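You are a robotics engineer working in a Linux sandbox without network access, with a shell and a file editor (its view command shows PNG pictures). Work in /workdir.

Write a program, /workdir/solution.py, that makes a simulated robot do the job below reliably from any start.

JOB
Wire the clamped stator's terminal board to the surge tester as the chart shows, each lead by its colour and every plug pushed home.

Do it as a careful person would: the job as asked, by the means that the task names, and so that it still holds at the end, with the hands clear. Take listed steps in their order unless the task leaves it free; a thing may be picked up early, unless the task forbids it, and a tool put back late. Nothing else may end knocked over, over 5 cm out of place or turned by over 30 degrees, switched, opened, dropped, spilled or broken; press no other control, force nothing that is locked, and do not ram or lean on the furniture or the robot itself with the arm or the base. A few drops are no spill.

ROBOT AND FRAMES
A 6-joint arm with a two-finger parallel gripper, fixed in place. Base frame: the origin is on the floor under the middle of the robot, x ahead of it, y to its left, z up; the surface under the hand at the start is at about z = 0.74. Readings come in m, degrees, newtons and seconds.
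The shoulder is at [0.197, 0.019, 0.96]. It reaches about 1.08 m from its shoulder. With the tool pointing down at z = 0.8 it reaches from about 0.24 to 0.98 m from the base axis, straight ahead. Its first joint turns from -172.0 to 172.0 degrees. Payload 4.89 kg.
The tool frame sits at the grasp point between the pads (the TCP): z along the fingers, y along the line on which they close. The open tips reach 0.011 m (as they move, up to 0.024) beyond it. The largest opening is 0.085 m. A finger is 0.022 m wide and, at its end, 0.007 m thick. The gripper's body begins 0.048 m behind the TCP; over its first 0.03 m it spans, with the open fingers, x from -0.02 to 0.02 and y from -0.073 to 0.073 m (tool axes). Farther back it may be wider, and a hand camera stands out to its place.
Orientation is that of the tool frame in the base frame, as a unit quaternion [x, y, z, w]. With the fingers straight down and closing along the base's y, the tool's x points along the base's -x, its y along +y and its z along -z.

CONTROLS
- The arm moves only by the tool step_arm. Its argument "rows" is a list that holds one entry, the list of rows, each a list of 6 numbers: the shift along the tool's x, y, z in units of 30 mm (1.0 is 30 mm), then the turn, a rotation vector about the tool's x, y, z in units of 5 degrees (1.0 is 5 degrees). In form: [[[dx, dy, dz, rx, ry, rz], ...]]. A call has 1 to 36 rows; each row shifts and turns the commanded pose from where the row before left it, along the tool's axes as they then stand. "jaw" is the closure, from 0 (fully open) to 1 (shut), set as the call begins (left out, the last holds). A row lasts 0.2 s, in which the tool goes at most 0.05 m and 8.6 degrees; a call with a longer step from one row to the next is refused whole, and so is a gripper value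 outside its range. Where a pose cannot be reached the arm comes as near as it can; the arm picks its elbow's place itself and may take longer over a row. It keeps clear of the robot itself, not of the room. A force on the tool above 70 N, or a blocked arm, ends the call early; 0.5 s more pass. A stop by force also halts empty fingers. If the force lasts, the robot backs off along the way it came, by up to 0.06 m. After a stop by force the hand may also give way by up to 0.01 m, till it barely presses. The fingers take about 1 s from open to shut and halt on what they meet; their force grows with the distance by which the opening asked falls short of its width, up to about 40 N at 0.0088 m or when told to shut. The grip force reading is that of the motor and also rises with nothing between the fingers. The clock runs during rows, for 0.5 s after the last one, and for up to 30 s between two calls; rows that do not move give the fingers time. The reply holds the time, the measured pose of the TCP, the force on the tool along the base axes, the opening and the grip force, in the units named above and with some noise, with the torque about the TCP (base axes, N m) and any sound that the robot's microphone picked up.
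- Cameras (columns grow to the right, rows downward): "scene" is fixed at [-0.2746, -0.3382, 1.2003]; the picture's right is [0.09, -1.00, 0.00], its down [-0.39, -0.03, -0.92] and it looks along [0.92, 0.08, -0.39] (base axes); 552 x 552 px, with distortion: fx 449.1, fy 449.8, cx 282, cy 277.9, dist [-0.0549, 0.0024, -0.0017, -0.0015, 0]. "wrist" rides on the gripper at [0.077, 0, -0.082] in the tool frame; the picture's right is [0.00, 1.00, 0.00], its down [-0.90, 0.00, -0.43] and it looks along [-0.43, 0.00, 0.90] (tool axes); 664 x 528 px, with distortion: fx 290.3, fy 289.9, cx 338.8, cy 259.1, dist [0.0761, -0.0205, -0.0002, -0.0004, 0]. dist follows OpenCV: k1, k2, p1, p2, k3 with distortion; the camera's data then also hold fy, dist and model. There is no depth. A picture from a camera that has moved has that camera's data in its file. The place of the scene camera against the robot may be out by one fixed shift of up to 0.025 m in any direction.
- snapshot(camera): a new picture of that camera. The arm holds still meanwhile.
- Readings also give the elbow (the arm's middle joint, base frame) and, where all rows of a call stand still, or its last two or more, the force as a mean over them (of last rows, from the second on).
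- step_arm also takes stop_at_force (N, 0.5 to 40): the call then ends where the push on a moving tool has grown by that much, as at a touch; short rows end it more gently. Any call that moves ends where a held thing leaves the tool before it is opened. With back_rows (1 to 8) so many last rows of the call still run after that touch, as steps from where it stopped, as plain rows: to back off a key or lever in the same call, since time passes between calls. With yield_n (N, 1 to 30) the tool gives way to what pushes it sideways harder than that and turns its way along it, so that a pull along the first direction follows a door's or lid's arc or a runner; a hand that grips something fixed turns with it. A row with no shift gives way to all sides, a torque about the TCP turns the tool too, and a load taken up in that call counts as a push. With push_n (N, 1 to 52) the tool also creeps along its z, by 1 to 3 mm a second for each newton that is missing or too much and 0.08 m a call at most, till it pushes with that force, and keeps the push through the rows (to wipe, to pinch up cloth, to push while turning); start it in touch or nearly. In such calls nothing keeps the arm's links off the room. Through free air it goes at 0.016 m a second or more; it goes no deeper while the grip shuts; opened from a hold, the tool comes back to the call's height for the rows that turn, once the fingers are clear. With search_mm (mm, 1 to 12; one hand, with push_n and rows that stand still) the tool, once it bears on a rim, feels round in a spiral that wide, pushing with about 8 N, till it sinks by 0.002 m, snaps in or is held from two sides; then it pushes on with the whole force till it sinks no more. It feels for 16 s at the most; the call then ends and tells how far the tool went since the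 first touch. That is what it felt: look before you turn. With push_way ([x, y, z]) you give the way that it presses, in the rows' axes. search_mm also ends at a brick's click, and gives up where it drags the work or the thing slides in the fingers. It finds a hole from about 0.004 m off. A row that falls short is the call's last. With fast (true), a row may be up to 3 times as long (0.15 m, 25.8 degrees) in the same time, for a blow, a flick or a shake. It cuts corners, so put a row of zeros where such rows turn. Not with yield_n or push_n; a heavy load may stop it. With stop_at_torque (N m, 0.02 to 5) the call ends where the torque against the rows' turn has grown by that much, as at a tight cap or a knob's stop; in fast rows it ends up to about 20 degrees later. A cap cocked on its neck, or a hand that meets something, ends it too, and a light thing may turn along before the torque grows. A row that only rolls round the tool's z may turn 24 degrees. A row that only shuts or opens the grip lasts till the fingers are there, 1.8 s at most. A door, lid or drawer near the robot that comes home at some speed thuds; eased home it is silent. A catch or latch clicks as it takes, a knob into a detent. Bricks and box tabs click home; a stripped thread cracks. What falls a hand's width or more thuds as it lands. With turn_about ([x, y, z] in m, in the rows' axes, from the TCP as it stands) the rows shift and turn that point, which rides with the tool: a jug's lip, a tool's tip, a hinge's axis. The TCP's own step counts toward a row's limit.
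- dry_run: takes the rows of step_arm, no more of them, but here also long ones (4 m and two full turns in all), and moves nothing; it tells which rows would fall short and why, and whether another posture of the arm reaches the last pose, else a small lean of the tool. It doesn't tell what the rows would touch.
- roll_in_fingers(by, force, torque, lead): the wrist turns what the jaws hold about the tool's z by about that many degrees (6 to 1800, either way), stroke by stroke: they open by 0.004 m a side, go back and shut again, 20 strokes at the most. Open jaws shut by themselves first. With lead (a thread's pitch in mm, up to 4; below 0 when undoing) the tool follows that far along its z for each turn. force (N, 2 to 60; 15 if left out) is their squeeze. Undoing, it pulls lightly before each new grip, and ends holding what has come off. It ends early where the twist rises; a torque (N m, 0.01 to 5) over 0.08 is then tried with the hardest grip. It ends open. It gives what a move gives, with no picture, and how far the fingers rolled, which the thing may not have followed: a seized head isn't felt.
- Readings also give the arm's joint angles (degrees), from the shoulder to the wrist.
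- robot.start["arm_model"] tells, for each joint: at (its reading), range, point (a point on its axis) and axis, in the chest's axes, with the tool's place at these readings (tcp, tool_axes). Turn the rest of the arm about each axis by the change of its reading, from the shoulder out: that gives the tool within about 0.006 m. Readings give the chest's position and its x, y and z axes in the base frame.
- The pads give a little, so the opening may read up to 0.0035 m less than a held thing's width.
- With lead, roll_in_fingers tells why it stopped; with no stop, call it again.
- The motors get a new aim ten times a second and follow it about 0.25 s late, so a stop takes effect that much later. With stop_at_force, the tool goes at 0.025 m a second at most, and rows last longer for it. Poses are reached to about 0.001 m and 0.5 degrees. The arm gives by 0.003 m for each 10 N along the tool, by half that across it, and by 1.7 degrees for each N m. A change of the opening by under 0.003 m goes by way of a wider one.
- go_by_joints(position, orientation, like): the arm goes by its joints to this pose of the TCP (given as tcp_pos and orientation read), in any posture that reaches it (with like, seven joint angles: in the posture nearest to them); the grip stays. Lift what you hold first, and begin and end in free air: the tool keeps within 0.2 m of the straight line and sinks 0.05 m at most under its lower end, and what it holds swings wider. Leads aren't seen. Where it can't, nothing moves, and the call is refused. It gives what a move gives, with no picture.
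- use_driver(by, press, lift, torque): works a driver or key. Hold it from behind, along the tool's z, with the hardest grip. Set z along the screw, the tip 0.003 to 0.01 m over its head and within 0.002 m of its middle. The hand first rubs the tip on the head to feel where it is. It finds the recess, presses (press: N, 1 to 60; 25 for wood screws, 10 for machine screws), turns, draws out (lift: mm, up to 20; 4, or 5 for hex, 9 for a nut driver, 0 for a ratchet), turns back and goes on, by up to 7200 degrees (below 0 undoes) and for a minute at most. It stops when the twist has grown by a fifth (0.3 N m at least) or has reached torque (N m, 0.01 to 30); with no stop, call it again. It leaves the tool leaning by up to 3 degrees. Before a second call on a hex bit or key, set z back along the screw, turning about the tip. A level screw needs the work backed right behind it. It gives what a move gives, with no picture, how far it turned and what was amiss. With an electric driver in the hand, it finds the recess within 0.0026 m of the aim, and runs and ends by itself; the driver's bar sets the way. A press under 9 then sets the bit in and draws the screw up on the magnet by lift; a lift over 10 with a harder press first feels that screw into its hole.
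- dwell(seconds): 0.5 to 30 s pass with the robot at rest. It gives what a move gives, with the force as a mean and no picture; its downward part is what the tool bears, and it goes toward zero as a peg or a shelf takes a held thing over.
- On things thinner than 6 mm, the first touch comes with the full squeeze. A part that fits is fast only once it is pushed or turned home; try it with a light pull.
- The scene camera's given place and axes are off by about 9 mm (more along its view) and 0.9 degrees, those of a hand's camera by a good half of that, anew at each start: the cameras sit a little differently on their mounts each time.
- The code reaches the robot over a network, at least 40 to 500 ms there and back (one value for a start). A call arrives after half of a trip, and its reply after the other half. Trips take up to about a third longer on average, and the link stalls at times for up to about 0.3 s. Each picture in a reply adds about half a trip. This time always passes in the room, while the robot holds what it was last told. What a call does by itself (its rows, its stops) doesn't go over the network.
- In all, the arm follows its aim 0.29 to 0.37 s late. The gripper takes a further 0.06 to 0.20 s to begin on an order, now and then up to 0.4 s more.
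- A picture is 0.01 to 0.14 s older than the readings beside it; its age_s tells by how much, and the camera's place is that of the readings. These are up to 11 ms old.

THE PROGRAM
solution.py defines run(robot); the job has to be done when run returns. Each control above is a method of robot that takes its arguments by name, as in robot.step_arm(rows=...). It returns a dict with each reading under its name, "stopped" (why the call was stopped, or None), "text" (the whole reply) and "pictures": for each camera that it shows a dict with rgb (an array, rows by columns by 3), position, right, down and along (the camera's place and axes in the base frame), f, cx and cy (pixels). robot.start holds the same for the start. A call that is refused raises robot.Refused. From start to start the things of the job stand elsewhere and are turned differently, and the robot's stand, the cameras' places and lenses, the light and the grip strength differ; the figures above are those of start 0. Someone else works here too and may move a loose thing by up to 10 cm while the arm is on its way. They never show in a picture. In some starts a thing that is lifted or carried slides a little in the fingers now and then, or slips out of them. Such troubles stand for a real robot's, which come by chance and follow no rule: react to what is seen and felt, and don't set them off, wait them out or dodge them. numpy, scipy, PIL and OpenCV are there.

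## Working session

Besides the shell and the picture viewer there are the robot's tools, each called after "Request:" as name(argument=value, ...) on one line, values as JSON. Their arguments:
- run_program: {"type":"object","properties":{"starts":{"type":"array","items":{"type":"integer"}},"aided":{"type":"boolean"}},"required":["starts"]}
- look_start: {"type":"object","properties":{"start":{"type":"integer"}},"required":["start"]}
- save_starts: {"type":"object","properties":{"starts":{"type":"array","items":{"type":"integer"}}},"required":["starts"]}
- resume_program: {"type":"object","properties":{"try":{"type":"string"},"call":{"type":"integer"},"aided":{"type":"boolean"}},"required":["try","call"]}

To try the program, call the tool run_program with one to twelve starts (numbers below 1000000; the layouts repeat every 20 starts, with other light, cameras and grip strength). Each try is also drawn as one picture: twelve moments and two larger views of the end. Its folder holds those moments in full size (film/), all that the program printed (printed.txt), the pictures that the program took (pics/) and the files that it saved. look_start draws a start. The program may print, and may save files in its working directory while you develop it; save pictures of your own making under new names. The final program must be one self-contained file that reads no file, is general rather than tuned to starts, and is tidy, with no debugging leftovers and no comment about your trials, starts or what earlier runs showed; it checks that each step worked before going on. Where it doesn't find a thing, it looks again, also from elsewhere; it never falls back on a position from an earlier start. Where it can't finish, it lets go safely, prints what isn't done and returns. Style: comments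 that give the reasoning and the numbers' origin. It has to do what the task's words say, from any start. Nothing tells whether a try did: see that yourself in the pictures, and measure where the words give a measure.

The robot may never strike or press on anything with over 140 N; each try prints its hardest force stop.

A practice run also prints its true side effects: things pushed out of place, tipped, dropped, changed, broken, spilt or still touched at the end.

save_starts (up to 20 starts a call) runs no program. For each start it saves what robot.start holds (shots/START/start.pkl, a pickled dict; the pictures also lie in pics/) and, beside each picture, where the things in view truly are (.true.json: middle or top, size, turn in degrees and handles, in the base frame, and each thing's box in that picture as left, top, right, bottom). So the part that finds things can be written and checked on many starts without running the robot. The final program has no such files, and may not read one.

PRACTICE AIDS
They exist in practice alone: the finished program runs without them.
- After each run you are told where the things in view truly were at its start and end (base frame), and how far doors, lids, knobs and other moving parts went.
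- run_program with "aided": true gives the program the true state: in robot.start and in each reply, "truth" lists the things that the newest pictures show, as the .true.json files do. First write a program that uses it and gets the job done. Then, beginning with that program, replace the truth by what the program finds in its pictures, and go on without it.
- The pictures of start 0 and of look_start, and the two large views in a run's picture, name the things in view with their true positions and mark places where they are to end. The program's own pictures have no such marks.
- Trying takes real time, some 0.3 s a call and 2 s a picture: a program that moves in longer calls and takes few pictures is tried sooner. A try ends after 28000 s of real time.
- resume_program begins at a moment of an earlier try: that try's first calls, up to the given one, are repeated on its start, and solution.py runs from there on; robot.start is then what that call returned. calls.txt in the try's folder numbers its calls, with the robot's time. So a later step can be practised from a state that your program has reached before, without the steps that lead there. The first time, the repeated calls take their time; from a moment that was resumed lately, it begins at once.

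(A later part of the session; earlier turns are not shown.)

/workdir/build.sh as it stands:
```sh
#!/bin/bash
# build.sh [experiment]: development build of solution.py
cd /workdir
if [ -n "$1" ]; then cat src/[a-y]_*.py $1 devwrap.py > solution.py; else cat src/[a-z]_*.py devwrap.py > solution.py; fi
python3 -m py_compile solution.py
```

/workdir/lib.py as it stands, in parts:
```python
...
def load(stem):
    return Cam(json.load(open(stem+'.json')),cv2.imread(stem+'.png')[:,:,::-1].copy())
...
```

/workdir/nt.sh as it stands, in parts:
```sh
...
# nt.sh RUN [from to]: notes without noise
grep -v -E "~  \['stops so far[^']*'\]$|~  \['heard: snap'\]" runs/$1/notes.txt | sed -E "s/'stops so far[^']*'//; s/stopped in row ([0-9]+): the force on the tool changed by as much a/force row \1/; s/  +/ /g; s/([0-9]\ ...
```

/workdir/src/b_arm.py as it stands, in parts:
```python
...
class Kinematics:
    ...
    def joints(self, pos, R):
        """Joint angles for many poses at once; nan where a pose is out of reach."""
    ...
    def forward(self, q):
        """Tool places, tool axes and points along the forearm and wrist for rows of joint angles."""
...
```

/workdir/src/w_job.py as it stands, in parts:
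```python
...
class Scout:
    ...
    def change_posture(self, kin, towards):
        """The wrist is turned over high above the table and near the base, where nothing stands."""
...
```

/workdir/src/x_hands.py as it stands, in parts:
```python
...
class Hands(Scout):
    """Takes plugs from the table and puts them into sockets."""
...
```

Request:
run_program(starts=[54,41,40,56,53,57,58,49,30,39,32,24], aided=true)

```text
start 54: the program ran to its end; ended at 1287 s after 331 calls; force stops 0; side effects: none; picture: runs/017_start54/film.png
truly, at the start (base frame, m): red test lead middle [0.351, 0.711, 0.746]; red plug middle [0.491, 0.734, 0.747], turned -86.0 degrees; red plug middle [0.487, 0.692, 0.748], turned -88.0 degrees; yellow test lead middle [0.334, 0.176, 0.743]; yellow plug middle [0.474, 0.177, 0.747], turned -97.0 degrees; yellow plug middle [0.469, 0.139, 0.747], turned -97.0 degrees; blue test lead middle [0.377, 0.66, 0.745]; blue plug middle [0.515, 0.644, 0.747], turned -101.0 degrees; blue plug middle [0.507, 0.611, 0.747], turned -103.0 degrees; black test lead middle [0.353, 0.024, 0.744]; black plug middle [0.48, -0.035, 0.748], turned -124.0 degrees; black plug middle [0.459, -0.068, 0.748], turned -123.0 degrees; white test lead middle [0.407, 0.752, 0.744]; white plug middle [0.507, 0.85, 0.747], turned -55.0 degrees; white plug middle [0.531, 0.821, 0.747], turned -53.0 degrees; green test lead middle [0.391, -0.021, 0.744]
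truly, at the end (base frame, m): red test lead middle [0.393, 0.416, 0.81]; red plug middle [0.414, 0.517, 0.793], turned 151.0 degrees; red plug middle [0.466, 0.331, 0.793], turned 61.0 degrees; yellow test lead middle [0.514, 0.367, 0.836]; yellow plug middle [0.466, 0.287, 0.793], turned 87.0 degrees; yellow plug middle [0.414, 0.473, 0.793], turned 31.0 degrees; blue test lead middle [0.498, 0.388, 0.828]; blue plug middle [0.466, 0.243, 0.793], turned 175.0 degrees; blue plug middle [0.414, 0.429, 0.793], turned 129.0 degrees; black test lead middle [0.513, 0.354, 0.848]; black plug middle [0.414, 0.331, 0.793], turned 53.0 degrees; black plug middle [0.466, 0.473, 0.794], turned 42.0 degrees; white test lead middle [0.414, 0.433, 0.825]; white plug middle [0.414, 0.287, 0.793], turned 129.0 degrees; white plug middle [0.466, 0.429, 0.793], turned -16.0 degrees; green test lead middle [0.471, 0.37, 0.852]
Trying again: the hand was stopped on its way: stopped in row 10: the force on the tool changed by as much as was asked; the commanded pose now lies on the row's line, as far along as the tool got

start 41: the program ran to its end; ended at 1079 s after 312 calls; force stops 0; side effects: none; picture: runs/017_start41/film.png
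truly, at the start (base frame, m): red test lead middle [0.848, 0.123, 0.743]; red plug middle [0.965, 0.046, 0.747], turned -131.0 degrees; red plug middle [0.94, 0.017, 0.747], turned -131.0 degrees; yellow test lead middle [0.477, -0.312, 0.743]; yellow plug middle [0.595, -0.388, 0.747], turned -131.0 degrees; yellow plug middle [0.57, -0.417, 0.747], turned -131.0 degrees; blue test lead middle [0.874, 0.012, 0.743]; blue plug middle [0.992, -0.064, 0.747], turned -131.0 degrees; blue plug middle [0.967, -0.093, 0.747], turned -131.0 degrees; black test lead middle [0.389, -0.41, 0.746]; black plug middle [0.446, -0.537, 0.748], turned 19.0 degrees; black plug middle [0.398, -0.547, 0.748], turned 2.0 degrees; white test lead middle [1.034, 0.107, 0.743]; white plug middle [1.117, -0.006, 0.747], turned -152.0 degrees; white plug middle [1.083, -0.024, 0.747], turned -152.0 degrees; green test lead middle [0.372, -0.436, 0.747]
truly, at the end (base frame, m): red test lead middle [0.792, -0.122, 0.829]; red plug middle [0.67, -0.202, 0.793], turned -163.0 degrees; red plug middle [0.764, -0.033, 0.793], turned 93.0 degrees; yellow test lead middle [0.628, -0.139, 0.814]; yellow plug middle [0.638, -0.233, 0.793], turned 33.0 degrees; yellow plug middle [0.733, -0.064, 0.793], turned -9.0 degrees; blue test lead middle [0.725, -0.19, 0.827]; blue plug middle [0.608, -0.264, 0.793], turned 130.0 degrees; blue plug middle [0.702, -0.096, 0.793], turned 98.0 degrees; black test lead middle [0.664, -0.08, 0.849]; black plug middle [0.633, -0.165, 0.793], turned 172.0 degrees; black plug middle [0.77, -0.101, 0.793], turned -65.0 degrees; white test lead middle [0.661, -0.102, 0.798]; white plug middle [0.602, -0.196, 0.793], turned 139.0 degrees; white plug middle [0.739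, -0.132, 0.793], turned 119.0 degrees; green test lead middle [0.691, -0.153, 0.809]

start 40: the program ran to its end; ended at 1142 s after 350 calls; force stops 0; side effects: none; picture: runs/017_start40/film.png
truly, at the start (base frame, m): red test lead middle [0.843, -0.057, 0.743]; red plug middle [0.945, -0.153, 0.747], turned -141.0 degrees; red plug middle [0.915, -0.177, 0.747], turned -141.0 degrees; yellow test lead middle [0.428, -0.403, 0.743]; yellow plug middle [0.515, -0.515, 0.747], turned -155.0 degrees; yellow plug middle [0.48, -0.531, 0.747], turned -155.0 degrees; blue test lead middle [0.74, 0.011, 0.743]; blue plug middle [0.798, -0.117, 0.747], turned -164.0 degrees; blue plug middle [0.761, -0.128, 0.747], turned -164.0 degrees; black test lead middle [0.409, -0.512, 0.745]; black plug middle [0.493, -0.624, 0.747], turned -154.0 degrees; black plug middle [0.458, -0.641, 0.747], turned -154.0 degrees; white test lead middle [0.833, 0.153, 0.743]; white plug middle [0.9, 0.03, 0.747], turned -159.0 degrees; white plug middle [0.864, 0.016, 0.747], turned -159.0 degrees; green test lead middle [0.258, -0.487, 0.743]
truly, at the end (base frame, m): red test lead middle [0.685, -0.23, 0.831]; red plug middle [0.564, -0.307, 0.793], turned -138.0 degrees; red plug middle [0.658, -0.139, 0.793], turned 104.0 degrees; yellow test lead middle [0.514, -0.245, 0.834]; yellow plug middle [0.627, -0.17, 0.793], turned -154.0 degrees; yellow plug middle [0.532, -0.339, 0.793], turned -132.0 degrees; blue test lead middle [0.624, -0.311, 0.835]; blue plug middle [0.502, -0.37, 0.793], turned 127.0 degrees; blue plug middle [0.596, -0.202, 0.793], turned 103.0 degrees; black test lead middle [0.609, -0.324, 0.847]; black plug middle [0.527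, -0.271, 0.793], turned -8.0 degrees; black plug middle [0.664, -0.207, 0.793], turned 0.0 degrees; white test lead middle [0.548, -0.207, 0.803]; white plug middle [0.496, -0.302, 0.793], turned 126.0 degrees; white plug middle [0.633, -0.238, 0.793], turned 113.0 degrees; green test lead middle [0.563, -0.227, 0.848]
Trying again: the plug has slid in the fingers
Trying again: the plug slipped out of the fingers

start 56: the program ran to its end; ended at 1624 s after 485 calls; force stops 0; side effects: none; picture: runs/017_start56/film.png
truly, at the start (base frame, m): red test lead middle [0.688, -0.219, 0.743]; red plug middle [0.807, -0.291, 0.747], turned -129.0 degrees; red plug middle [0.784, -0.321, 0.747], turned -129.0 degrees; yellow test lead middle [0.183, -0.534, 0.743]; yellow plug middle [0.314, -0.582, 0.747], turned -118.0 degrees; yellow plug middle [0.299, -0.615, 0.748], turned -118.0 degrees; blue test lead middle [0.629, -0.264, 0.743]; blue plug middle [0.736, -0.354, 0.747], turned -138.0 degrees; blue plug middle [0.708, -0.38, 0.747], turned -138.0 degrees; black test lead middle [0.278, -0.688, 0.743]; black plug middle [0.332, -0.818, 0.747], turned -165.0 degrees; black plug middle [0.295, -0.828, 0.747], turned -165.0 degrees; white test lead middle [0.699, -0.025, 0.743]; white plug middle [0.809, -0.113, 0.747], turned -136.0 degrees; white plug middle [0.781, -0.139, 0.747], turned -136.0 degrees; green test lead middle [0.257, -0.606, 0.745]
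truly, at the end (base frame, m): red test lead middle [0.415, -0.334, 0.837]; red plug middle [0.422, -0.449, 0.793], turned -180.0 degrees; red plug middle [0.517, -0.281, 0.793], turned 1.0 degrees; yellow test lead middle [0.398, -0.446, 0.807]; yellow plug middle [0.391, -0.48, 0.793], turned -4.0 degrees; yellow plug middle [0.486, -0.312, 0.793], turned 24.0 degrees; blue test lead middle [0.393, -0.384, 0.842]; blue plug middle [0.455, -0.343, 0.793], turned 105.0 degrees; blue plug middle [0.36, -0.511, 0.793], turned 66.0 degrees; black test lead middle [0.443, -0.331, 0.842]; black plug middle [0.385, -0.412, 0.793], turned -4.0 degrees; black plug middle [0.523, -0.349, 0.793], turned -86.0 degrees; white test lead middle [0.487, -0.457, 0.843]; white plug middle [0.354, -0.443, 0.793], turned 100.0 degrees; white plug middle [0.491, -0.38, 0.793], turned 69.0 degrees; green test lead middle [0.407, -0.365, 0.817]
Trying again: the hand was stopped on its way: out of reach
Trying again: the hand was stopped on its way: stopped in row 15: the force on the tool changed by as much as was asked; the commanded pose now lies on the row's line, as far along as the tool got
Trying again: the plug did not go into its socket

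start 53: the program ran to its end; ended at 2041 s after 590 calls; force stops 0; side effects: none; picture: runs/017_start53/film.png
truly, at the start (base frame, m): red test lead middle [0.404, 0.484, 0.743]; red plug middle [0.539, 0.522, 0.747], turned -82.0 degrees; red plug middle [0.544, 0.484, 0.747], turned -82.0 degrees; yellow test lead middle [0.357, -0.011, 0.743]; yellow plug middle [0.495, -0.033, 0.747], turned -107.0 degrees; yellow plug middle [0.484, -0.07, 0.747], turned -107.0 degrees; blue test lead middle [0.467, 0.384, 0.743]; blue plug middle [0.598, 0.424, 0.747], turned -75.0 degrees; blue plug middle [0.608, 0.387, 0.747], turned -75.0 degrees; black test lead middle [0.323, -0.286, 0.743]; black plug middle [0.456, -0.242, 0.747], turned -80.0 degrees; black plug middle [0.463, -0.279, 0.747], turned -80.0 degrees; white test lead middle [0.446, 0.574, 0.743]; white plug middle [0.585, 0.595, 0.747], turned -89.0 degrees; white plug middle [0.585, 0.557, 0.747], turned -89.0 degrees; green test lead middle [0.453, -0.09, 0.743]
truly, at the end (base frame, m): red test lead middle [0.392, 0.226, 0.8]; red plug middle [0.466, 0.131, 0.793], turned -120.0 degrees; red plug middle [0.414, 0.317, 0.793], turned 144.0 degrees; yellow test lead middle [0.408, 0.174, 0.811]; yellow plug middle [0.466, 0.087, 0.793], turned 111.0 degrees; yellow plug middle [0.414, 0.273, 0.793], turned 45.0 degrees; blue test lead middle [0.399, 0.145, 0.812]; blue plug middle [0.414, 0.229, 0.794], turned -165.0 degrees; blue plug middle [0.466, 0.043, 0.793], turned 172.0 degrees; black test lead middle [0.38, 0.212, 0.841]; black plug middle [0.466, 0.273, 0.794], turned -179.0 degrees; black plug middle [0.414, 0.131, 0.793], turned 37.0 degrees; white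 test lead middle [0.398, 0.191, 0.812]; white plug middle [0.414, 0.087, 0.794], turned -169.0 degrees; white plug middle [0.466, 0.229, 0.793], turned 142.0 degrees; green test lead middle [0.414, 0.196, 0.822]
Trying again: the hand was stopped on its way: stopped in row 12: the force on the tool changed by as much as was asked; the commanded pose now lies on the row's line, as far along as the tool got
Trying again: the fingers did not get down beside the plug
Trying again: the fingers closed to 0.1 mm, not on what they were meant for alone

start 57: the program ran to its end; ended at 1256 s after 403 calls; force stops 0; side effects: none; picture: runs/017_start57/film.png
truly, at the start (base frame, m): red test lead middle [0.658, -0.42, 0.743]; red plug middle [0.68, -0.558, 0.747], turned -178.0 degrees; red plug middle [0.642, -0.559, 0.747], turned -178.0 degrees; yellow test lead middle [0.146, -0.359, 0.743]; yellow plug middle [0.067, -0.471, 0.747], turned 144.0 degrees; blue test lead middle [0.609, -0.316, 0.743]; blue plug middle [0.604, -0.456, 0.747], turned 170.0 degrees; blue plug middle [0.566, -0.45, 0.747], turned 170.0 degrees; black test lead middle [-0.069, -0.452, 0.743]; black plug middle [-0.067, -0.592, 0.747], turned 173.0 degrees; black plug middle [-0.105, -0.588, 0.747], turned 173.0 degrees; white test lead middle [0.768, -0.45, 0.743]; white plug middle [0.788, -0.589, 0.747], turned -179.0 degrees; white plug middle [0.75, -0.589, 0.747], turned -179.0 degrees; green test lead middle [0.038, -0.465, 0.743]
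truly, at the end (base frame, m): red test lead middle [0.419, -0.5, 0.834]; red plug middle [0.281, -0.466, 0.793], turned 177.0 degrees; red plug middle [0.467, -0.414, 0.793], turned 51.0 degrees; yellow test lead middle [0.328, -0.516, 0.836]; yellow plug middle [0.237, -0.466, 0.793], turned -1.0 degrees; yellow plug middle [0.423, -0.413, 0.793], turned -27.0 degrees; blue test lead middle [0.326, -0.509, 0.829]; blue plug middle [0.193, -0.466, 0.793], turned 54.0 degrees; blue plug middle [0.379, -0.414, 0.793], turned 51.0 degrees; black test lead middle [0.313, -0.51, 0.854]; black plug middle [0.423, -0.466, 0.793], turned 81.0 degrees; black plug middle [0.281, -0.414, 0.793], turned -39.0 degrees; white test lead middle [0.344, -0.387, 0.795]; white plug middle [0.237, -0.414, 0.793], turned 89.0 degrees; white plug middle [0.379, -0.466, 0.793], turned 84.0 degrees; green test lead middle [0.341, -0.41, 0.838]
Trying again: the fingers closed to 12.1 mm, not on what they were meant for alone
Trying again: the hand was stopped on its way: out of reach

start 58: the program ran to its end; ended at 1824 s after 516 calls; force stops 0; side effects: none; picture: runs/017_start58/film.png
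truly, at the start (base frame, m): red test lead middle [0.721, 0.154, 0.744]; red plug middle [0.768, 0.021, 0.747], turned -165.0 degrees; red plug middle [0.712, 0.013, 0.748], turned -178.0 degrees; yellow test lead middle [0.344, -0.256, 0.754]; blue test lead middle [0.697, 0.058, 0.743]; blue plug middle [0.772, -0.061, 0.747], turned -157.0 degrees; blue plug middle [0.737, -0.076, 0.747], turned -157.0 degrees; black test lead middle [0.184, -0.436, 0.743]; black plug middle [0.276, -0.542, 0.747], turned -147.0 degrees; black plug middle [0.244, -0.563, 0.747], turned -147.0 degrees; white test lead middle [0.777, 0.179, 0.744]; white plug middle [0.887, 0.097, 0.747], turned -136.0 degrees; white plug middle [0.866, 0.068, 0.747], turned -138.0 degrees; green test lead middle [0.235, -0.29, 0.743]; green plug middle [0.294, -0.418, 0.747], turned -162.0 degrees; green plug middle [0.258, -0.429, 0.747], turned -162.0 degrees
truly, at the end (base frame, m): red test lead middle [0.511, -0.114, 0.801]; red plug middle [0.493, -0.237, 0.793], turned 128.0 degrees; red plug middle [0.588, -0.069, 0.793], turned 125.0 degrees; yellow test lead middle [0.488, -0.16, 0.815]; yellow plug middle [0.462, -0.268, 0.793], turned -135.0 degrees; yellow plug middle [0.556, -0.1, 0.793], turned -46.0 degrees; blue test lead middle [0.555, -0.237, 0.83]; blue plug middle [0.431, -0.299, 0.793], turned 128.0 degrees; blue plug middle [0.525, -0.131, 0.793], turned 90.0 degrees; black test lead middle [0.529, -0.251, 0.844]; black plug middle [0.456, -0.2, 0.793], turned -4.0 degrees; black plug middle [0.593, -0.137, 0.793], turned -69.0 degrees; white test lead middle [0.468, -0.147, 0.795]; white plug middle [0.562, -0.168, 0.793], turned -72.0 degrees; white plug middle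 [0.425, -0.231, 0.793], turned -175.0 degrees; green test lead middle [0.476, -0.146, 0.804]
Trying again: the plug has slid in the fingers
Trying again: the hand was stopped on its way: out of reach
Trying again: the hand was stopped on its way: out of reach
Trying again: the fingers closed to 4.1 mm, not on what they were meant for alone
Trying again: the fingers closed to 0.0 mm, not on what they were meant for alone
Trying again: the fingers closed to 3.7 mm, not on what they were meant for alone
Trying again: the plug has slid in the fingers

start 49: the program ran to its end; ended at 1924 s after 567 calls; force stops 0; side effects: none; picture: runs/017_start49/film.png
truly, at the start (base frame, m): red test lead middle [0.684, 0.123, 0.743]; red plug middle [0.734, -0.008, 0.747], turned -167.0 degrees; red plug middle [0.697, -0.016, 0.747], turned -167.0 degrees; yellow test lead middle [0.225, -0.298, 0.743]; yellow plug middle [0.333, -0.387, 0.747], turned -137.0 degrees; yellow plug middle [0.305, -0.413, 0.747], turned -137.0 degrees; blue test lead middle [0.624, -0.029, 0.743]; blue plug middle [0.723, -0.128, 0.747], turned -143.0 degrees; blue plug middle [0.692, -0.151, 0.747], turned -143.0 degrees; black test lead middle [0.072, -0.533, 0.743]; black plug middle [0.212, -0.551, 0.747], turned -105.0 degrees; black plug middle [0.202, -0.588, 0.747], turned -105.0 degrees; white test lead middle [0.825, 0.178, 0.743]; white plug middle [0.873, 0.046, 0.747], turned -168.0 degrees; white plug middle [0.836, 0.038, 0.747], turned -168.0 degrees; green test lead middle [0.122, -0.363, 0.743]
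truly, at the end (base frame, m): red test lead middle [0.454, -0.151, 0.794]; red plug middle [0.457, -0.272, 0.793], turned 108.0 degrees; red plug middle [0.552, -0.104, 0.793], turned 112.0 degrees; yellow test lead middle [0.449, -0.192, 0.805]; yellow plug middle [0.426, -0.303, 0.793], turned 46.0 degrees; yellow plug middle [0.521, -0.135, 0.793], turned -49.0 degrees; blue test lead middle [0.517, -0.272, 0.83]; blue plug middle [0.395, -0.334, 0.793], turned 149.0 degrees; blue plug middle [0.49, -0.166, 0.794], turned 105.0 degrees; black test lead middle [0.492, -0.284, 0.849]; black plug middle [0.421, -0.235, 0.793], turned -6.0 degrees; black plug middle [0.558, -0.172, 0.794], turned -125.0 degrees; white test lead middle [0.461, -0.172, 0.796]; white plug middle [0.39, -0.267, 0.793], turned 135.0 degrees; white plug middle [0.527, -0.203, 0.793], turned 127.0 degrees; green test lead middle [0.437, -0.176, 0.825]
Trying again: the fingers did not get down beside the plug
Trying again: the plug slipped out of the fingers
Trying again: the plug has slid in the fingers
Trying again: the hand was stopped on its way: out of reach
Trying again: the fingers closed to 0.2 mm, not on what they were meant for alone
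Trying again: the fingers closed to 0.3 mm, not on what they were meant for alone
Trying again: the plug did not go into its socket

start 30: the program ran to its end; ended at 1101 s after 359 calls; force stops 0; side effects: none; picture: runs/017_start30/film.png
truly, at the start (base frame, m): red test lead middle [0.81, -0.014, 0.743]; red plug middle [0.927, -0.068, 0.747], turned -102.0 degrees; red plug middle [0.918, -0.105, 0.747], turned -102.0 degrees; yellow test lead middle [0.311, -0.316, 0.743]; yellow plug middle [0.44, -0.371, 0.747], turned -121.0 degrees; yellow plug middle [0.42, -0.404, 0.747], turned -121.0 degrees; blue test lead middle [0.603, 0.104, 0.743]; blue plug middle [0.723, 0.032, 0.747], turned -129.0 degrees; blue plug middle [0.699, 0.002, 0.747], turned -129.0 degrees; black test lead middle [0.249, -0.548, 0.743]; black plug middle [0.389, -0.565, 0.747], turned -105.0 degrees; black plug middle [0.379, -0.602, 0.747], turned -105.0 degrees; white test lead middle [0.871, 0.127, 0.743]; white plug middle [0.974, 0.031, 0.747], turned -140.0 degrees; white plug middle [0.945, 0.007, 0.747], turned -140.0 degrees; green test lead middle [0.335, -0.405, 0.743]
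truly, at the end (base frame, m): red test lead middle [0.643, -0.132, 0.828]; red plug middle [0.528, -0.202, 0.793], turned -107.0 degrees; red plug middle [0.623, -0.033, 0.793], turned 99.0 degrees; yellow test lead middle [0.592, -0.215, 0.834]; yellow plug middle [0.497, -0.233, 0.793], turned 34.0 degrees; yellow plug middle [0.592, -0.064, 0.793], turned 8.0 degrees; blue test lead middle [0.589, -0.202, 0.83]; blue plug middle [0.466, -0.264, 0.793], turned 124.0 degrees; blue plug middle [0.561, -0.096, 0.793], turned 93.0 degrees; black test lead middle [0.601, -0.203, 0.85]; black plug middle [0.491, -0.165, 0.793], turned -5.0 degrees; black plug middle [0.628, -0.101, 0.794], turned 18.0 degrees; white test lead middle [0.517, -0.102, 0.795]; white plug middle [0.46, -0.196, 0.793], turned 133.0 degrees; white plug middle [0.597, -0.132, 0.793], turned 117.0 degrees; green test lead middle [0.52, -0.117, 0.813]
Trying again: the fingers closed to 6.7 mm, not on what they were meant for alone
Trying again: the plug has slid in the fingers

start 39: the program ran to its end; ended at 1140 s after 366 calls; force stops 0; side effects: none; picture: runs/017_start39/film.png
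truly, at the start (base frame, m): red test lead middle [0.975, -0.016, 0.743]; red plug middle [1.048, -0.136, 0.747], turned -156.0 degrees; red plug middle [1.013, -0.151, 0.747], turned -156.0 degrees; yellow test lead middle [0.513, -0.332, 0.743]; yellow plug middle [0.593, -0.449, 0.747], turned -172.0 degrees; yellow plug middle [0.555, -0.454, 0.747], turned -172.0 degrees; blue test lead middle [0.71, 0.074, 0.743]; blue plug middle [0.839, 0.02, 0.747], turned -121.0 degrees; blue plug middle [0.819, -0.013, 0.747], turned -121.0 degrees; black test lead middle [0.287, -0.342, 0.743]; black plug middle [0.384, -0.443, 0.747], turned -144.0 degrees; black plug middle [0.353, -0.466, 0.747], turned -144.0 degrees; white test lead middle [1.055, 0.14, 0.743]; white plug middle [1.104, 0.009, 0.747], turned -167.0 degrees; white plug middle [1.066, 0.0, 0.747], turned -167.0 degrees; green test lead middle [0.408, -0.431, 0.743]
truly, at the end (base frame, m): red test lead middle [0.755, -0.157, 0.837]; red plug middle [0.634, -0.237, 0.793], turned -119.0 degrees; red plug middle [0.729, -0.069, 0.793], turned 126.0 degrees; yellow test lead middle [0.611, -0.159, 0.806]; yellow plug middle [0.603, -0.268, 0.793], turned 28.0 degrees; yellow plug middle [0.698, -0.1, 0.793], turned 115.0 degrees; blue test lead middle [0.577, -0.176, 0.796]; blue plug middle [0.572, -0.299, 0.793], turned 116.0 degrees; blue plug middle [0.667, -0.131, 0.793], turned 97.0 degrees; black test lead middle [0.671, -0.249, 0.849]; black plug middle [0.597, -0.2, 0.793], turned -7.0 degrees; black plug middle [0.735, -0.137, 0.794], turned -120.0 degrees; white test lead middle [0.618, -0.135, 0.803]; white plug middle [0.566, -0.231, 0.793], turned 132.0 degrees; white plug middle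 [0.704, -0.168, 0.793], turned 110.0 degrees; green test lead middle [0.636, -0.168, 0.819]

start 32: the program ran to its end; ended at 1040 s after 284 calls; force stops 0; side effects: none; picture: runs/017_start32/film.png
truly, at the start (base frame, m): red test lead middle [0.716, 0.126, 0.743]; red plug middle [0.831, 0.045, 0.747], turned -133.0 degrees; red plug middle [0.805, 0.017, 0.748], turned -132.0 degrees; yellow test lead middle [0.311, -0.312, 0.745]; yellow plug middle [0.44, -0.368, 0.747], turned -120.0 degrees; yellow plug middle [0.42, -0.4, 0.747], turned -119.0 degrees; blue test lead middle [0.805, -0.01, 0.743]; blue plug middle [0.878, -0.13, 0.747], turned -157.0 degrees; blue plug middle [0.843, -0.145, 0.747], turned -157.0 degrees; black test lead middle [0.167, -0.476, 0.743]; black plug middle [0.307, -0.485, 0.747], turned -102.0 degrees; black plug middle [0.299, -0.523, 0.747], turned -102.0 degrees; white test lead middle [0.846, 0.055, 0.743]; white plug middle [0.953, -0.001, 0.747], turned -97.0 degrees; white plug middle [0.949, -0.039, 0.747], turned -97.0 degrees; green test lead middle [0.322, -0.335, 0.743]
truly, at the end (base frame, m): red test lead middle [0.564, -0.117, 0.804]; red plug middle [0.563, -0.237, 0.793], turned 119.0 degrees; red plug middle [0.658, -0.069, 0.793], turned 99.0 degrees; yellow test lead middle [0.52, -0.172, 0.811]; yellow plug middle [0.532, -0.268, 0.793], turned 23.0 degrees; yellow plug middle [0.627, -0.1, 0.793], turned 2.0 degrees; blue test lead middle [0.623, -0.237, 0.835]; blue plug middle [0.501, -0.299, 0.793], turned 135.0 degrees; blue plug middle [0.596, -0.131, 0.793], turned 101.0 degrees; black test lead middle [0.6, -0.25, 0.846]; black plug middle [0.527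, -0.2, 0.793], turned -6.0 degrees; black plug middle [0.664, -0.136, 0.793], turned -62.0 degrees; white test lead middle [0.55, -0.136, 0.797]; white plug middle [0.496, -0.231, 0.793], turned -96.0 degrees; white plug middle [0.633, -0.168, 0.793], turned 115.0 degrees; green test lead middle [0.554, -0.142, 0.831]

start 24: the program ran to its end; ended at 1145 s after 360 calls; force stops 0; side effects: none; picture: runs/017_start24/film.png
truly, at the start (base frame, m): red test lead middle [0.85, -0.003, 0.743]; red plug middle [0.986, -0.032, 0.747], turned -115.0 degrees; red plug middle [0.976, -0.068, 0.747], turned -109.0 degrees; yellow test lead middle [0.449, -0.299, 0.743]; yellow plug middle [0.549, -0.397, 0.747], turned -142.0 degrees; yellow plug middle [0.519, -0.421, 0.747], turned -142.0 degrees; blue test lead middle [0.825, 0.033, 0.745]; blue plug middle [0.905, -0.082, 0.747], turned -150.0 degrees; blue plug middle [0.871, -0.099, 0.747], turned -152.0 degrees; black test lead middle [0.33, -0.392, 0.743]; black plug middle [0.408, -0.509, 0.747], turned -154.0 degrees; black plug middle [0.373, -0.526, 0.747], turned -154.0 degrees; white test lead middle [0.889, 0.174, 0.743]; white plug middle [1.014, 0.111, 0.747], turned -125.0 degrees; white plug middle [0.992, 0.079, 0.747], turned -125.0 degrees; green test lead middle [0.459, -0.445, 0.743]
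truly, at the end (base frame, m): red test lead middle [0.759, -0.16, 0.829]; red plug middle [0.634, -0.237, 0.793], turned 130.0 degrees; red plug middle [0.729, -0.069, 0.793], turned 99.0 degrees; yellow test lead middle [0.581, -0.168, 0.837]; yellow plug middle [0.603, -0.268, 0.793], turned 43.0 degrees; yellow plug middle [0.698, -0.099, 0.793], turned 32.0 degrees; blue test lead middle [0.688, -0.221, 0.817]; blue plug middle [0.572, -0.299, 0.793], turned 132.0 degrees; blue plug middle [0.667, -0.131, 0.793], turned 101.0 degrees; black test lead middle [0.666, -0.243, 0.855]; black plug middle [0.598, -0.2, 0.793], turned -6.0 degrees; black plug middle [0.734, -0.136, 0.793], turned -4.0 degrees; white test lead middle [0.626, -0.135, 0.794]; white plug middle [0.566, -0.231, 0.793], turned 129.0 degrees; white plug middle [0.704, -0.168, 0.793], turned 112.0 degrees; green test lead middle [0.631, -0.157, 0.806]
Trying again: the plug has slid in the fingers
Trying again: the plug slipped out of the fingers
```

```bash
cd /workdir && for s in 56 57 58 49; do echo "== $s"; grep -n -B7 -A2 "trouble the hand was stopped on its way: out of reach" runs/017_start$s/notes.txt | sed -E "s/'stops so far[^']*'//; s/  +/ /g" | cut -c1-260; done; grep -h lift runs/017_*/notes.txt
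```

```text
== 56
2-[23 p11 t66.8] seen yel 1.00 5.2, yel 0.91 11.0, gre 1.00 12.9, gre 1.00 7.1, bla 1.00 16.3, bla 1.00 15.2, []
3-[23 p11 t66.8] == yellow 7 connect 2 0
4-[23 p11 t66.8] plan -1 30.0 -50.0 [ 0.0564 -0.2149 0.0073]
5-[25 p12 t80.9] near 1.0 [-0.4185 -0.2759 0.4301] 0.0149
6-[28 p12 t87.4] grip 0.0147 [-0.79 -1.88 6.38]
7-[28 p12 t87.4] lift [ 0.06 -0.36 0.0075] True
8-[29 p12 t109.6] ~ ['out of reach, approached as far as the arm can: row 18 (row 18: the ar']
9:[30 p12 t130.2] trouble the hand was stopped on its way: out of reach
10-[31 p12 t132.7] ~ stopped in row 10: the force on the tool changed by as much []
11-[35 p13 t139.4] seen yel 0.94 3.4, gre 1.00 13.8, gre 1.00 11.5, bla 1.00 15.1, bla 1.00 12.7, []
== 57
149-[309 p63 t948.6] lean 30.0 -50.0 [-0.7012 -0.453 -0.056 ]
150-[310 p63 t950.1] grip 0.0132 [ 0.11 -0.21 0.09]
151-[311 p64 t950.1] caged 0.8
152-[315 p66 t975.1] held [0.0039 0. 0.0367] [ 0.4996 -0. 0.8663] -2.2918 0.9 0.2
153-[317 p66 t981.7] ~ stopped in row 8: the force on the tool changed by as much a []
154-[322 p68 t989.6] held [0.0039 0.0002 0.0367] [ 0.4996 -0. 0.8663] -1.7189 0.6 0.8
155-[323 p68 t992.1] ~ ['out of reach, approached as far as the arm can: row 4 (row 4: joint 4 ']
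156:[324 p68 t1014.1] trouble the hand was stopped on its way: out of reach
157-[330 p69 t1025.7] seen bla 1.00 4.3, []
158-[332 p70 t1032.1] == black 9 connect 2 2
== 58
154-[223 p41 t725.5] grip 0.0147 [-0.27 0.19 -0.02]
155-[225 p41 t732.0] ~ stopped in row 5: the force on the tool changed by as much a []
156-[227 p41 t736.7] lean 35.0 10.0 [ 0.9465 -0.5514 0.8844]
157-[228 p41 t738.2] grip 0.0146 [-0.04 -0.05 0.03]
158-[229 p42 t738.2] caged -1.1
159-[229 p42 t738.2] lift [ 0.15 -0.3 0.0075] True
160-[230 p42 t760.9] ~ ['out of reach, approached as far as the arm can: row 18 (row 18: the ar']
161:[231 p42 t782.9] trouble the hand was stopped on its way: out of reach
162-[237 p43 t794.2] seen yel 1.00 2.4, yel 1.00 5.6, gre 1.00 3.2, gre 1.00 3.5, bla 1.00 4.5, bla 1.00 4.2, []
163-[239 p44 t804.3] == yellow 7 connect 2 1
--
165-[239 p44 t804.3] == yellow 7 draw_cable 2 1
166-[239 p44 t804.3] == yellow 7 connect 2 1
167-[239 p44 t804.3] plan -1 30.0 10.0 [ 0.0751 -0.2785 0.0069]
168-[242 p45 t819.1] near 1.0 [ 0.4598 -0.3226 -0.3407] -0.0537
169-[245 p45 t826.1] grip 0.0147 [-0.29 0.06 -0.01]
170-[245 p45 t826.1] lift [ 0.15 -0.3 0.0075] True
171-[246 p45 t852.0] ~ ['out of reach, approached as far as the arm can: row 21 (row 21: the ar']
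172:[247 p45 t876.0] trouble the hand was stopped on its way: out of reach
173-[253 p46 t887.8] seen yel 1.00 2.4, yel 1.00 6.5, gre 1.00 3.2, gre 1.00 3.5, bla 1.00 4.6, bla 1.00 4.2, []
174-[255 p47 t896.1] == yellow 7 connect 2 2
== 49
143-[230 p48 t759.6] near 0.8485 [-0.9591 0.7308 -0.3908] -0.0246
144-[233 p48 t766.0] grip 0.0149 [-0.01 0.04 -0.07]
145-[237 p48 t776.5] lean 30.0 10.0 [ 0.6887 -0.416 0.7158]
146-[238 p48 t777.8] grip 0.0148 [0.01 0.18 0.12]
147-[239 p49 t777.8] caged 0.4
148-[239 p49 t777.8] lift [ 0.15 -0.3 0.0075] True
149-[240 p49 t800.1] ~ ['out of reach, approached as far as the arm can: row 18 (row 18: the ar']
150:[241 p49 t820.6] trouble the hand was stopped on its way: out of reach
151-[246 p50 t830.1] seen yel 0.94 2.8, yel 0.97 5.7, gre 1.00 3.2, gre 1.00 3.6, bla 1.00 4.6, bla 1.00 4.2, []
152-[248 p51 t840.0] == yellow 7 connect 2 1
[227 p46 t762.9] lift [ 0.09   -0.36    0.0075] True
[86 p21 t249.3] lift [0.12   0.3    0.0075] True
[239 p49 t777.8] lift [ 0.15   -0.3     0.0075] True
[24 p10 t78.6] lift [0.18   0.27   0.0075] True
[67 p18 t277.5] lift [0.06   0.27   0.0075] True
[248 p53 t952.2] lift [ 0.18   -0.42    0.0075] True
[28 p12 t87.4] lift [ 0.06   -0.36    0.0075] True
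[215 p47 t740.3] lift [0.06   0.36   0.0075] True
[229 p42 t738.2] lift [ 0.15   -0.3     0.0075] True
[245 p45 t826.1] lift [ 0.15   -0.3     0.0075] True
[327 p59 t1144.0] lift [ 0.15   -0.33    0.0075] True
```

```bash
cd /workdir && cat > t40.py <<'EOF'
import json,glob,sys
for run in sorted(glob.glob('runs/0%s_*'%sys.argv[1])):
    for l in open(run+'/log.jsonl'):
        r=json.loads(l)
        for e in r.get('extra',[]):
            if 'out of reach' in e: print(run[-7:],r['call'],r['nrows'],[round(x) for x in r['joint angles']],r['tcp_pos'],r['elbow'],'\n    ',e[:420])
EOF
python3 t40.py 17; python3 t40.py 16
```

```text
start49 177 36 [10, 51, 0, 72, 128, 149, -95] [0.8317, 0.0582, 0.8998] [0.3824, 0.0637, 1.2275] 
     out of reach, approached as far as the arm can: row 31 (row 31: the arm would meet the robot's body; short by 0.004 m and 1.0 degrees)
start49 240 30 [-96, -24, 0, 97, -55, -71, 21] [0.2376, -0.3405, 1.2463] [0.0838, 0.1716, 1.3464] 
     out of reach, approached as far as the arm can: row 18 (row 18: the arm would meet the robot's body; short by 0.01 m and 2.0 degrees)
start56 29 29 [-101, -3, 0, 79, -54, -66, -56] [0.1983, -0.5009, 1.2562] [0.0697, 0.0182, 1.3847] 
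     out of reach, approached as far as the arm can: row 18 (row 18: the arm would meet the robot's body; short by 0.017 m and 2.0 degrees)
start57 323 4 [-62, 32, 0, 84, -66, -120, -83] [0.2941, -0.4056, 0.9376] [0.1755, -0.1968, 1.319] 
     out of reach, approached as far as the arm can: row 4 (row 4: joint 4 at its end (1 is at the shoulder); short by 0.004 m and 3.0 degrees)
start58 230 29 [-98, -30, 0, 101, -58, -57, 13] [0.2881, -0.2842, 1.2513] [0.0979, 0.2106, 1.3243] 
     out of reach, approached as far as the arm can: row 18 (row 18: the arm would meet the robot's body; short by 0.013 m and 3.0 degrees)
start58 246 29 [-84, -26, 0, 86, -58, -70, 42] [0.3093, -0.2819, 1.3384] [0.046, 0.1838, 1.3431] 
     out of reach, approached as far as the arm can: row 21 (row 21: the arm would meet the robot's body; short by 0.013 m and 3.0 degrees)
start26 34 12 [4, 46, 0, 81, 136, 147, -102] [0.8032, -0.0234, 0.9103] [0.3608, 0.026, 1.2555] 
     out of reach, approached as far as the arm can: row 7 (row 7: the arm would meet the robot's body; short by 0.019 m and 3.0 degrees)
start29 115 36 [10, 53, 0, 72, 128, 149, -94] [0.8315, 0.0596, 0.8804] [0.3909, 0.0657, 1.2192] 
     out of reach, approached as far as the arm can: row 32 (row 32: the arm would meet the robot's body; short by 0.024 m and 0.0 degrees)
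start37 353 4 [-62, 32, 0, 84, -66, -120, -83] [0.2942, -0.4046, 0.9388] [0.1773, -0.198, 1.3173] 
     out of reach, approached as far as the arm can: row 4 (row 4: joint 4 at its end (1 is at the shoulder); short by 0.004 m and 3.0 degrees)
```

```bash
cd /workdir && grep -l dry_run exp*.py; cat exp8.py | head -50; ls runs/017_start58/film
```

```text
exp4.py
exp8.py
import re
def run(robot):
    J=Hands(robot); A=J.arm; K=A.kin
    def dry(qs):
        P,Rs,_=K.forward(qs); rows=[];here,axes=A.aim
        for pl,new in zip(P,Rs):
            rows.append([float(v) for v in np.r_[axes.T @ (pl - here) / 0.03, np.degrees(Rot.from_matrix(axes.T @ new).as_rotvec()) / 5]]); here,axes=pl,new
        try: t=robot._r.dry_run(rows=[rows])['text']
        except robot.Refused as e: return 'refused '+str(e)
        m=re.search(r'row (\d+)',t)
        return None if not m else (int(m.group(1))-1,t[:120])
    q0=K.joints(*A.aim)[0]
    for q1 in range(-140,141,10):
        out=[]
        for q3,(a,b) in ((115,(10,-45)),(90,(0,70))):
            if q1<-100: a=-20 if b>0 else -10
            q=np.radians([q1,a,q3,a+q3,90,0]); qe=np.radians([q1,b,q3,b+q3,90,0])
            if b>0: qe[2]=np.radians(30); qe[3]=qe[1]+qe[2]
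            qs=np.vstack([np.linspace(q0,q,9)[1:-1],np.linspace(q,qe,28)])
            k=dry(qs); out.append(k if not isinstance(k,tuple) else (np.degrees(qs[k[0]])[:3].round(0),k[1][-70:]))
        print(q1,*out)
00_0s.png
01_58s.png
02_108s.png
03_156s.png
04_230s.png
05_342s.png
06_607s.png
07_876s.png
08_1181s.png
09_1393s.png
10_1636s.png
11_1824s.png
```

View /workdir/runs/017_start58/film.png

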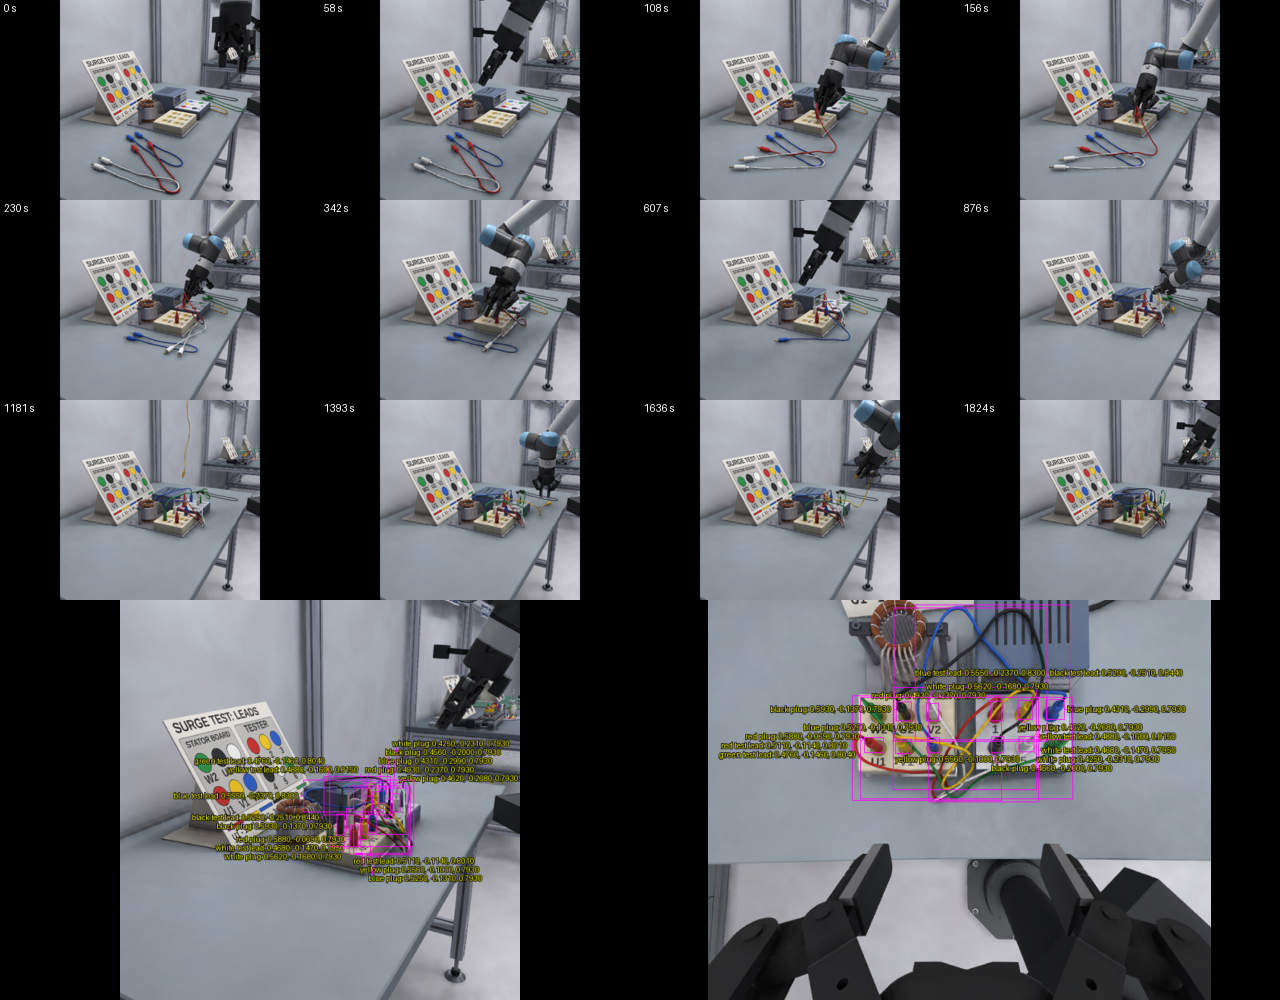

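```bash
cd /workdir && python3 - <<'EOF'
import pickle,numpy as np
for s in range(20):
    S=pickle.load(open('shots/%d/start.pkl'%s,'rb')); print(s,np.round(S['pictures']['scene']['position'],2),np.round(S['pictures']['scene']['along'],2),S['chest position'],np.round(S['tcp_pos'],2))
EOF
cat > exp9.py <<'EOF'
import re,pickle
def run(robot):
    J=Hands(robot); A=J.arm
    J.change_posture(A.postures[0],-0.6); K=A.kin
    def dry(qs):
        P,Rs,_=K.forward(qs); rows=[];here,axes=A.aim
        for pl,new in zip(P,Rs):
            rows.append([float(v) for v in np.r_[axes.T @ (pl - here) / 0.03, np.degrees(Rot.from_matrix(axes.T @ new).as_rotvec()) / 5]]); here,axes=pl,new
        try: t=robot._r.dry_run(rows=[rows])['text']
        except robot.Refused as e: return (-1,'refused '+str(e))
        m=re.search(r'row (\d+)',t)
        return None if not m else (int(m.group(1))-1,t[:220])
    q0=K.joints(*A.aim)[0]
    res=[]
    for q2,q3,q4,q5 in product((-30,-15,0,15,30),(60,80,100,120),(-55,0),(-60,-110)):
        q=np.radians([-60,q2,q3,q4,q5,0]); qe=np.radians([-140,q2,q3,q4,q5,0])
        qs=np.vstack([np.linspace(q0,q,9)[1:-1],np.linspace(q,qe,28)])
        k=dry(qs); res.append((qs,k))
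        print(q2,q3,q4,q5,k and (np.degrees(qs[k[0]])[:3].round(0),k[0],'body' in k[1]))
    pickle.dump(res,open('res.pkl','wb'))
EOF
./build.sh exp9.py
```

```text
0 [-0.27 -0.34  1.2 ] [ 0.92  0.08 -0.39] [-0.0, -0.0001, 0.96] [ 0.26 -0.46  1.04]
1 [0.95 0.7  1.19] [-0.16 -0.92 -0.36] [-0.0, 0.0001, 0.9601] [ 0.41 -0.33  1.03]
2 [0.23 1.05 1.3 ] [ 0.4  -0.78 -0.48] [-0.0001, -0.0001, 0.96] [0.23 0.52 1.11]
3 [1.09 0.63 1.08] [-0.45 -0.85 -0.27] [-0.0001, -0.0, 0.9601] [ 0.44 -0.31  1.03]
4 [-0.09 -0.62  1.23] [ 0.79  0.43 -0.44] [0.0002, 0.0, 0.96] [ 0.54 -0.01  1.09]
5 [0.62 0.64 1.19] [ 0.07 -0.93 -0.35] [-0.0, -0.0001, 0.96] [ 0.56 -0.06  1.07]
6 [1.09 0.46 1.26] [-0.52 -0.7  -0.49] [-0.0001, -0.0, 0.9599] [ 0.32 -0.44  1.02]
7 [-0.63 -0.56  1.33] [ 0.87  0.34 -0.35] [-0.0001, 0.0, 0.9599] [0.49 0.33 1.09]
8 [1.04 0.68 1.22] [-0.37 -0.83 -0.41] [-0.0001, 0.0001, 0.9599] [ 0.45 -0.21  1.01]
9 [0.92 0.64 1.13] [-0.4  -0.85 -0.34] [0.0, -0.0, 0.96] [ 0.5  -0.18  1.12]
10 [0.6  0.72 1.27] [ 0.04 -0.9  -0.43] [0.0001, -0.0, 0.9599] [ 0.38 -0.36  1.02]
11 [0.73 0.69 1.31] [-0.03 -0.89 -0.46] [0.0001, -0.0002, 0.96] [ 0.39 -0.48  1.12]
12 [0.93 0.61 1.16] [-0.33 -0.88 -0.34] [0.0, 0.0001, 0.96] [0.54 0.15 1.05]
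13 [-0.07  0.91  1.11] [ 0.63 -0.73 -0.27] [0.0, -0.0001, 0.9601] [ 0.62 -0.04  1.08]
14 [0.19 1.24 1.25] [ 0.26 -0.84 -0.47] [0.0001, 0.0001, 0.9601] [0.47 0.29 1.07]
15 [1.18 0.57 1.18] [-0.51 -0.78 -0.36] [0.0001, 0.0001, 0.9601] [ 0.56 -0.03  1.06]
16 [0.91 0.41 1.22] [-0.44 -0.79 -0.42] [-0.0, -0.0001, 0.9601] [ 0.4  -0.43  1.09]
17 [-0.37 -0.15  1.48] [ 0.59 -0.37 -0.72] [-0.0, -0.0001, 0.96] [ 0.07 -0.63  1.01]
18 [0.87 0.66 1.14] [-0.3  -0.89 -0.34] [-0.0001, -0.0001, 0.9599] [ 0.59 -0.24  1.06]
19 [0.94 0.71 1.16] [-0.17 -0.92 -0.34] [0.0001, 0.0001, 0.9601] [0.6  0.04 1.08]
```

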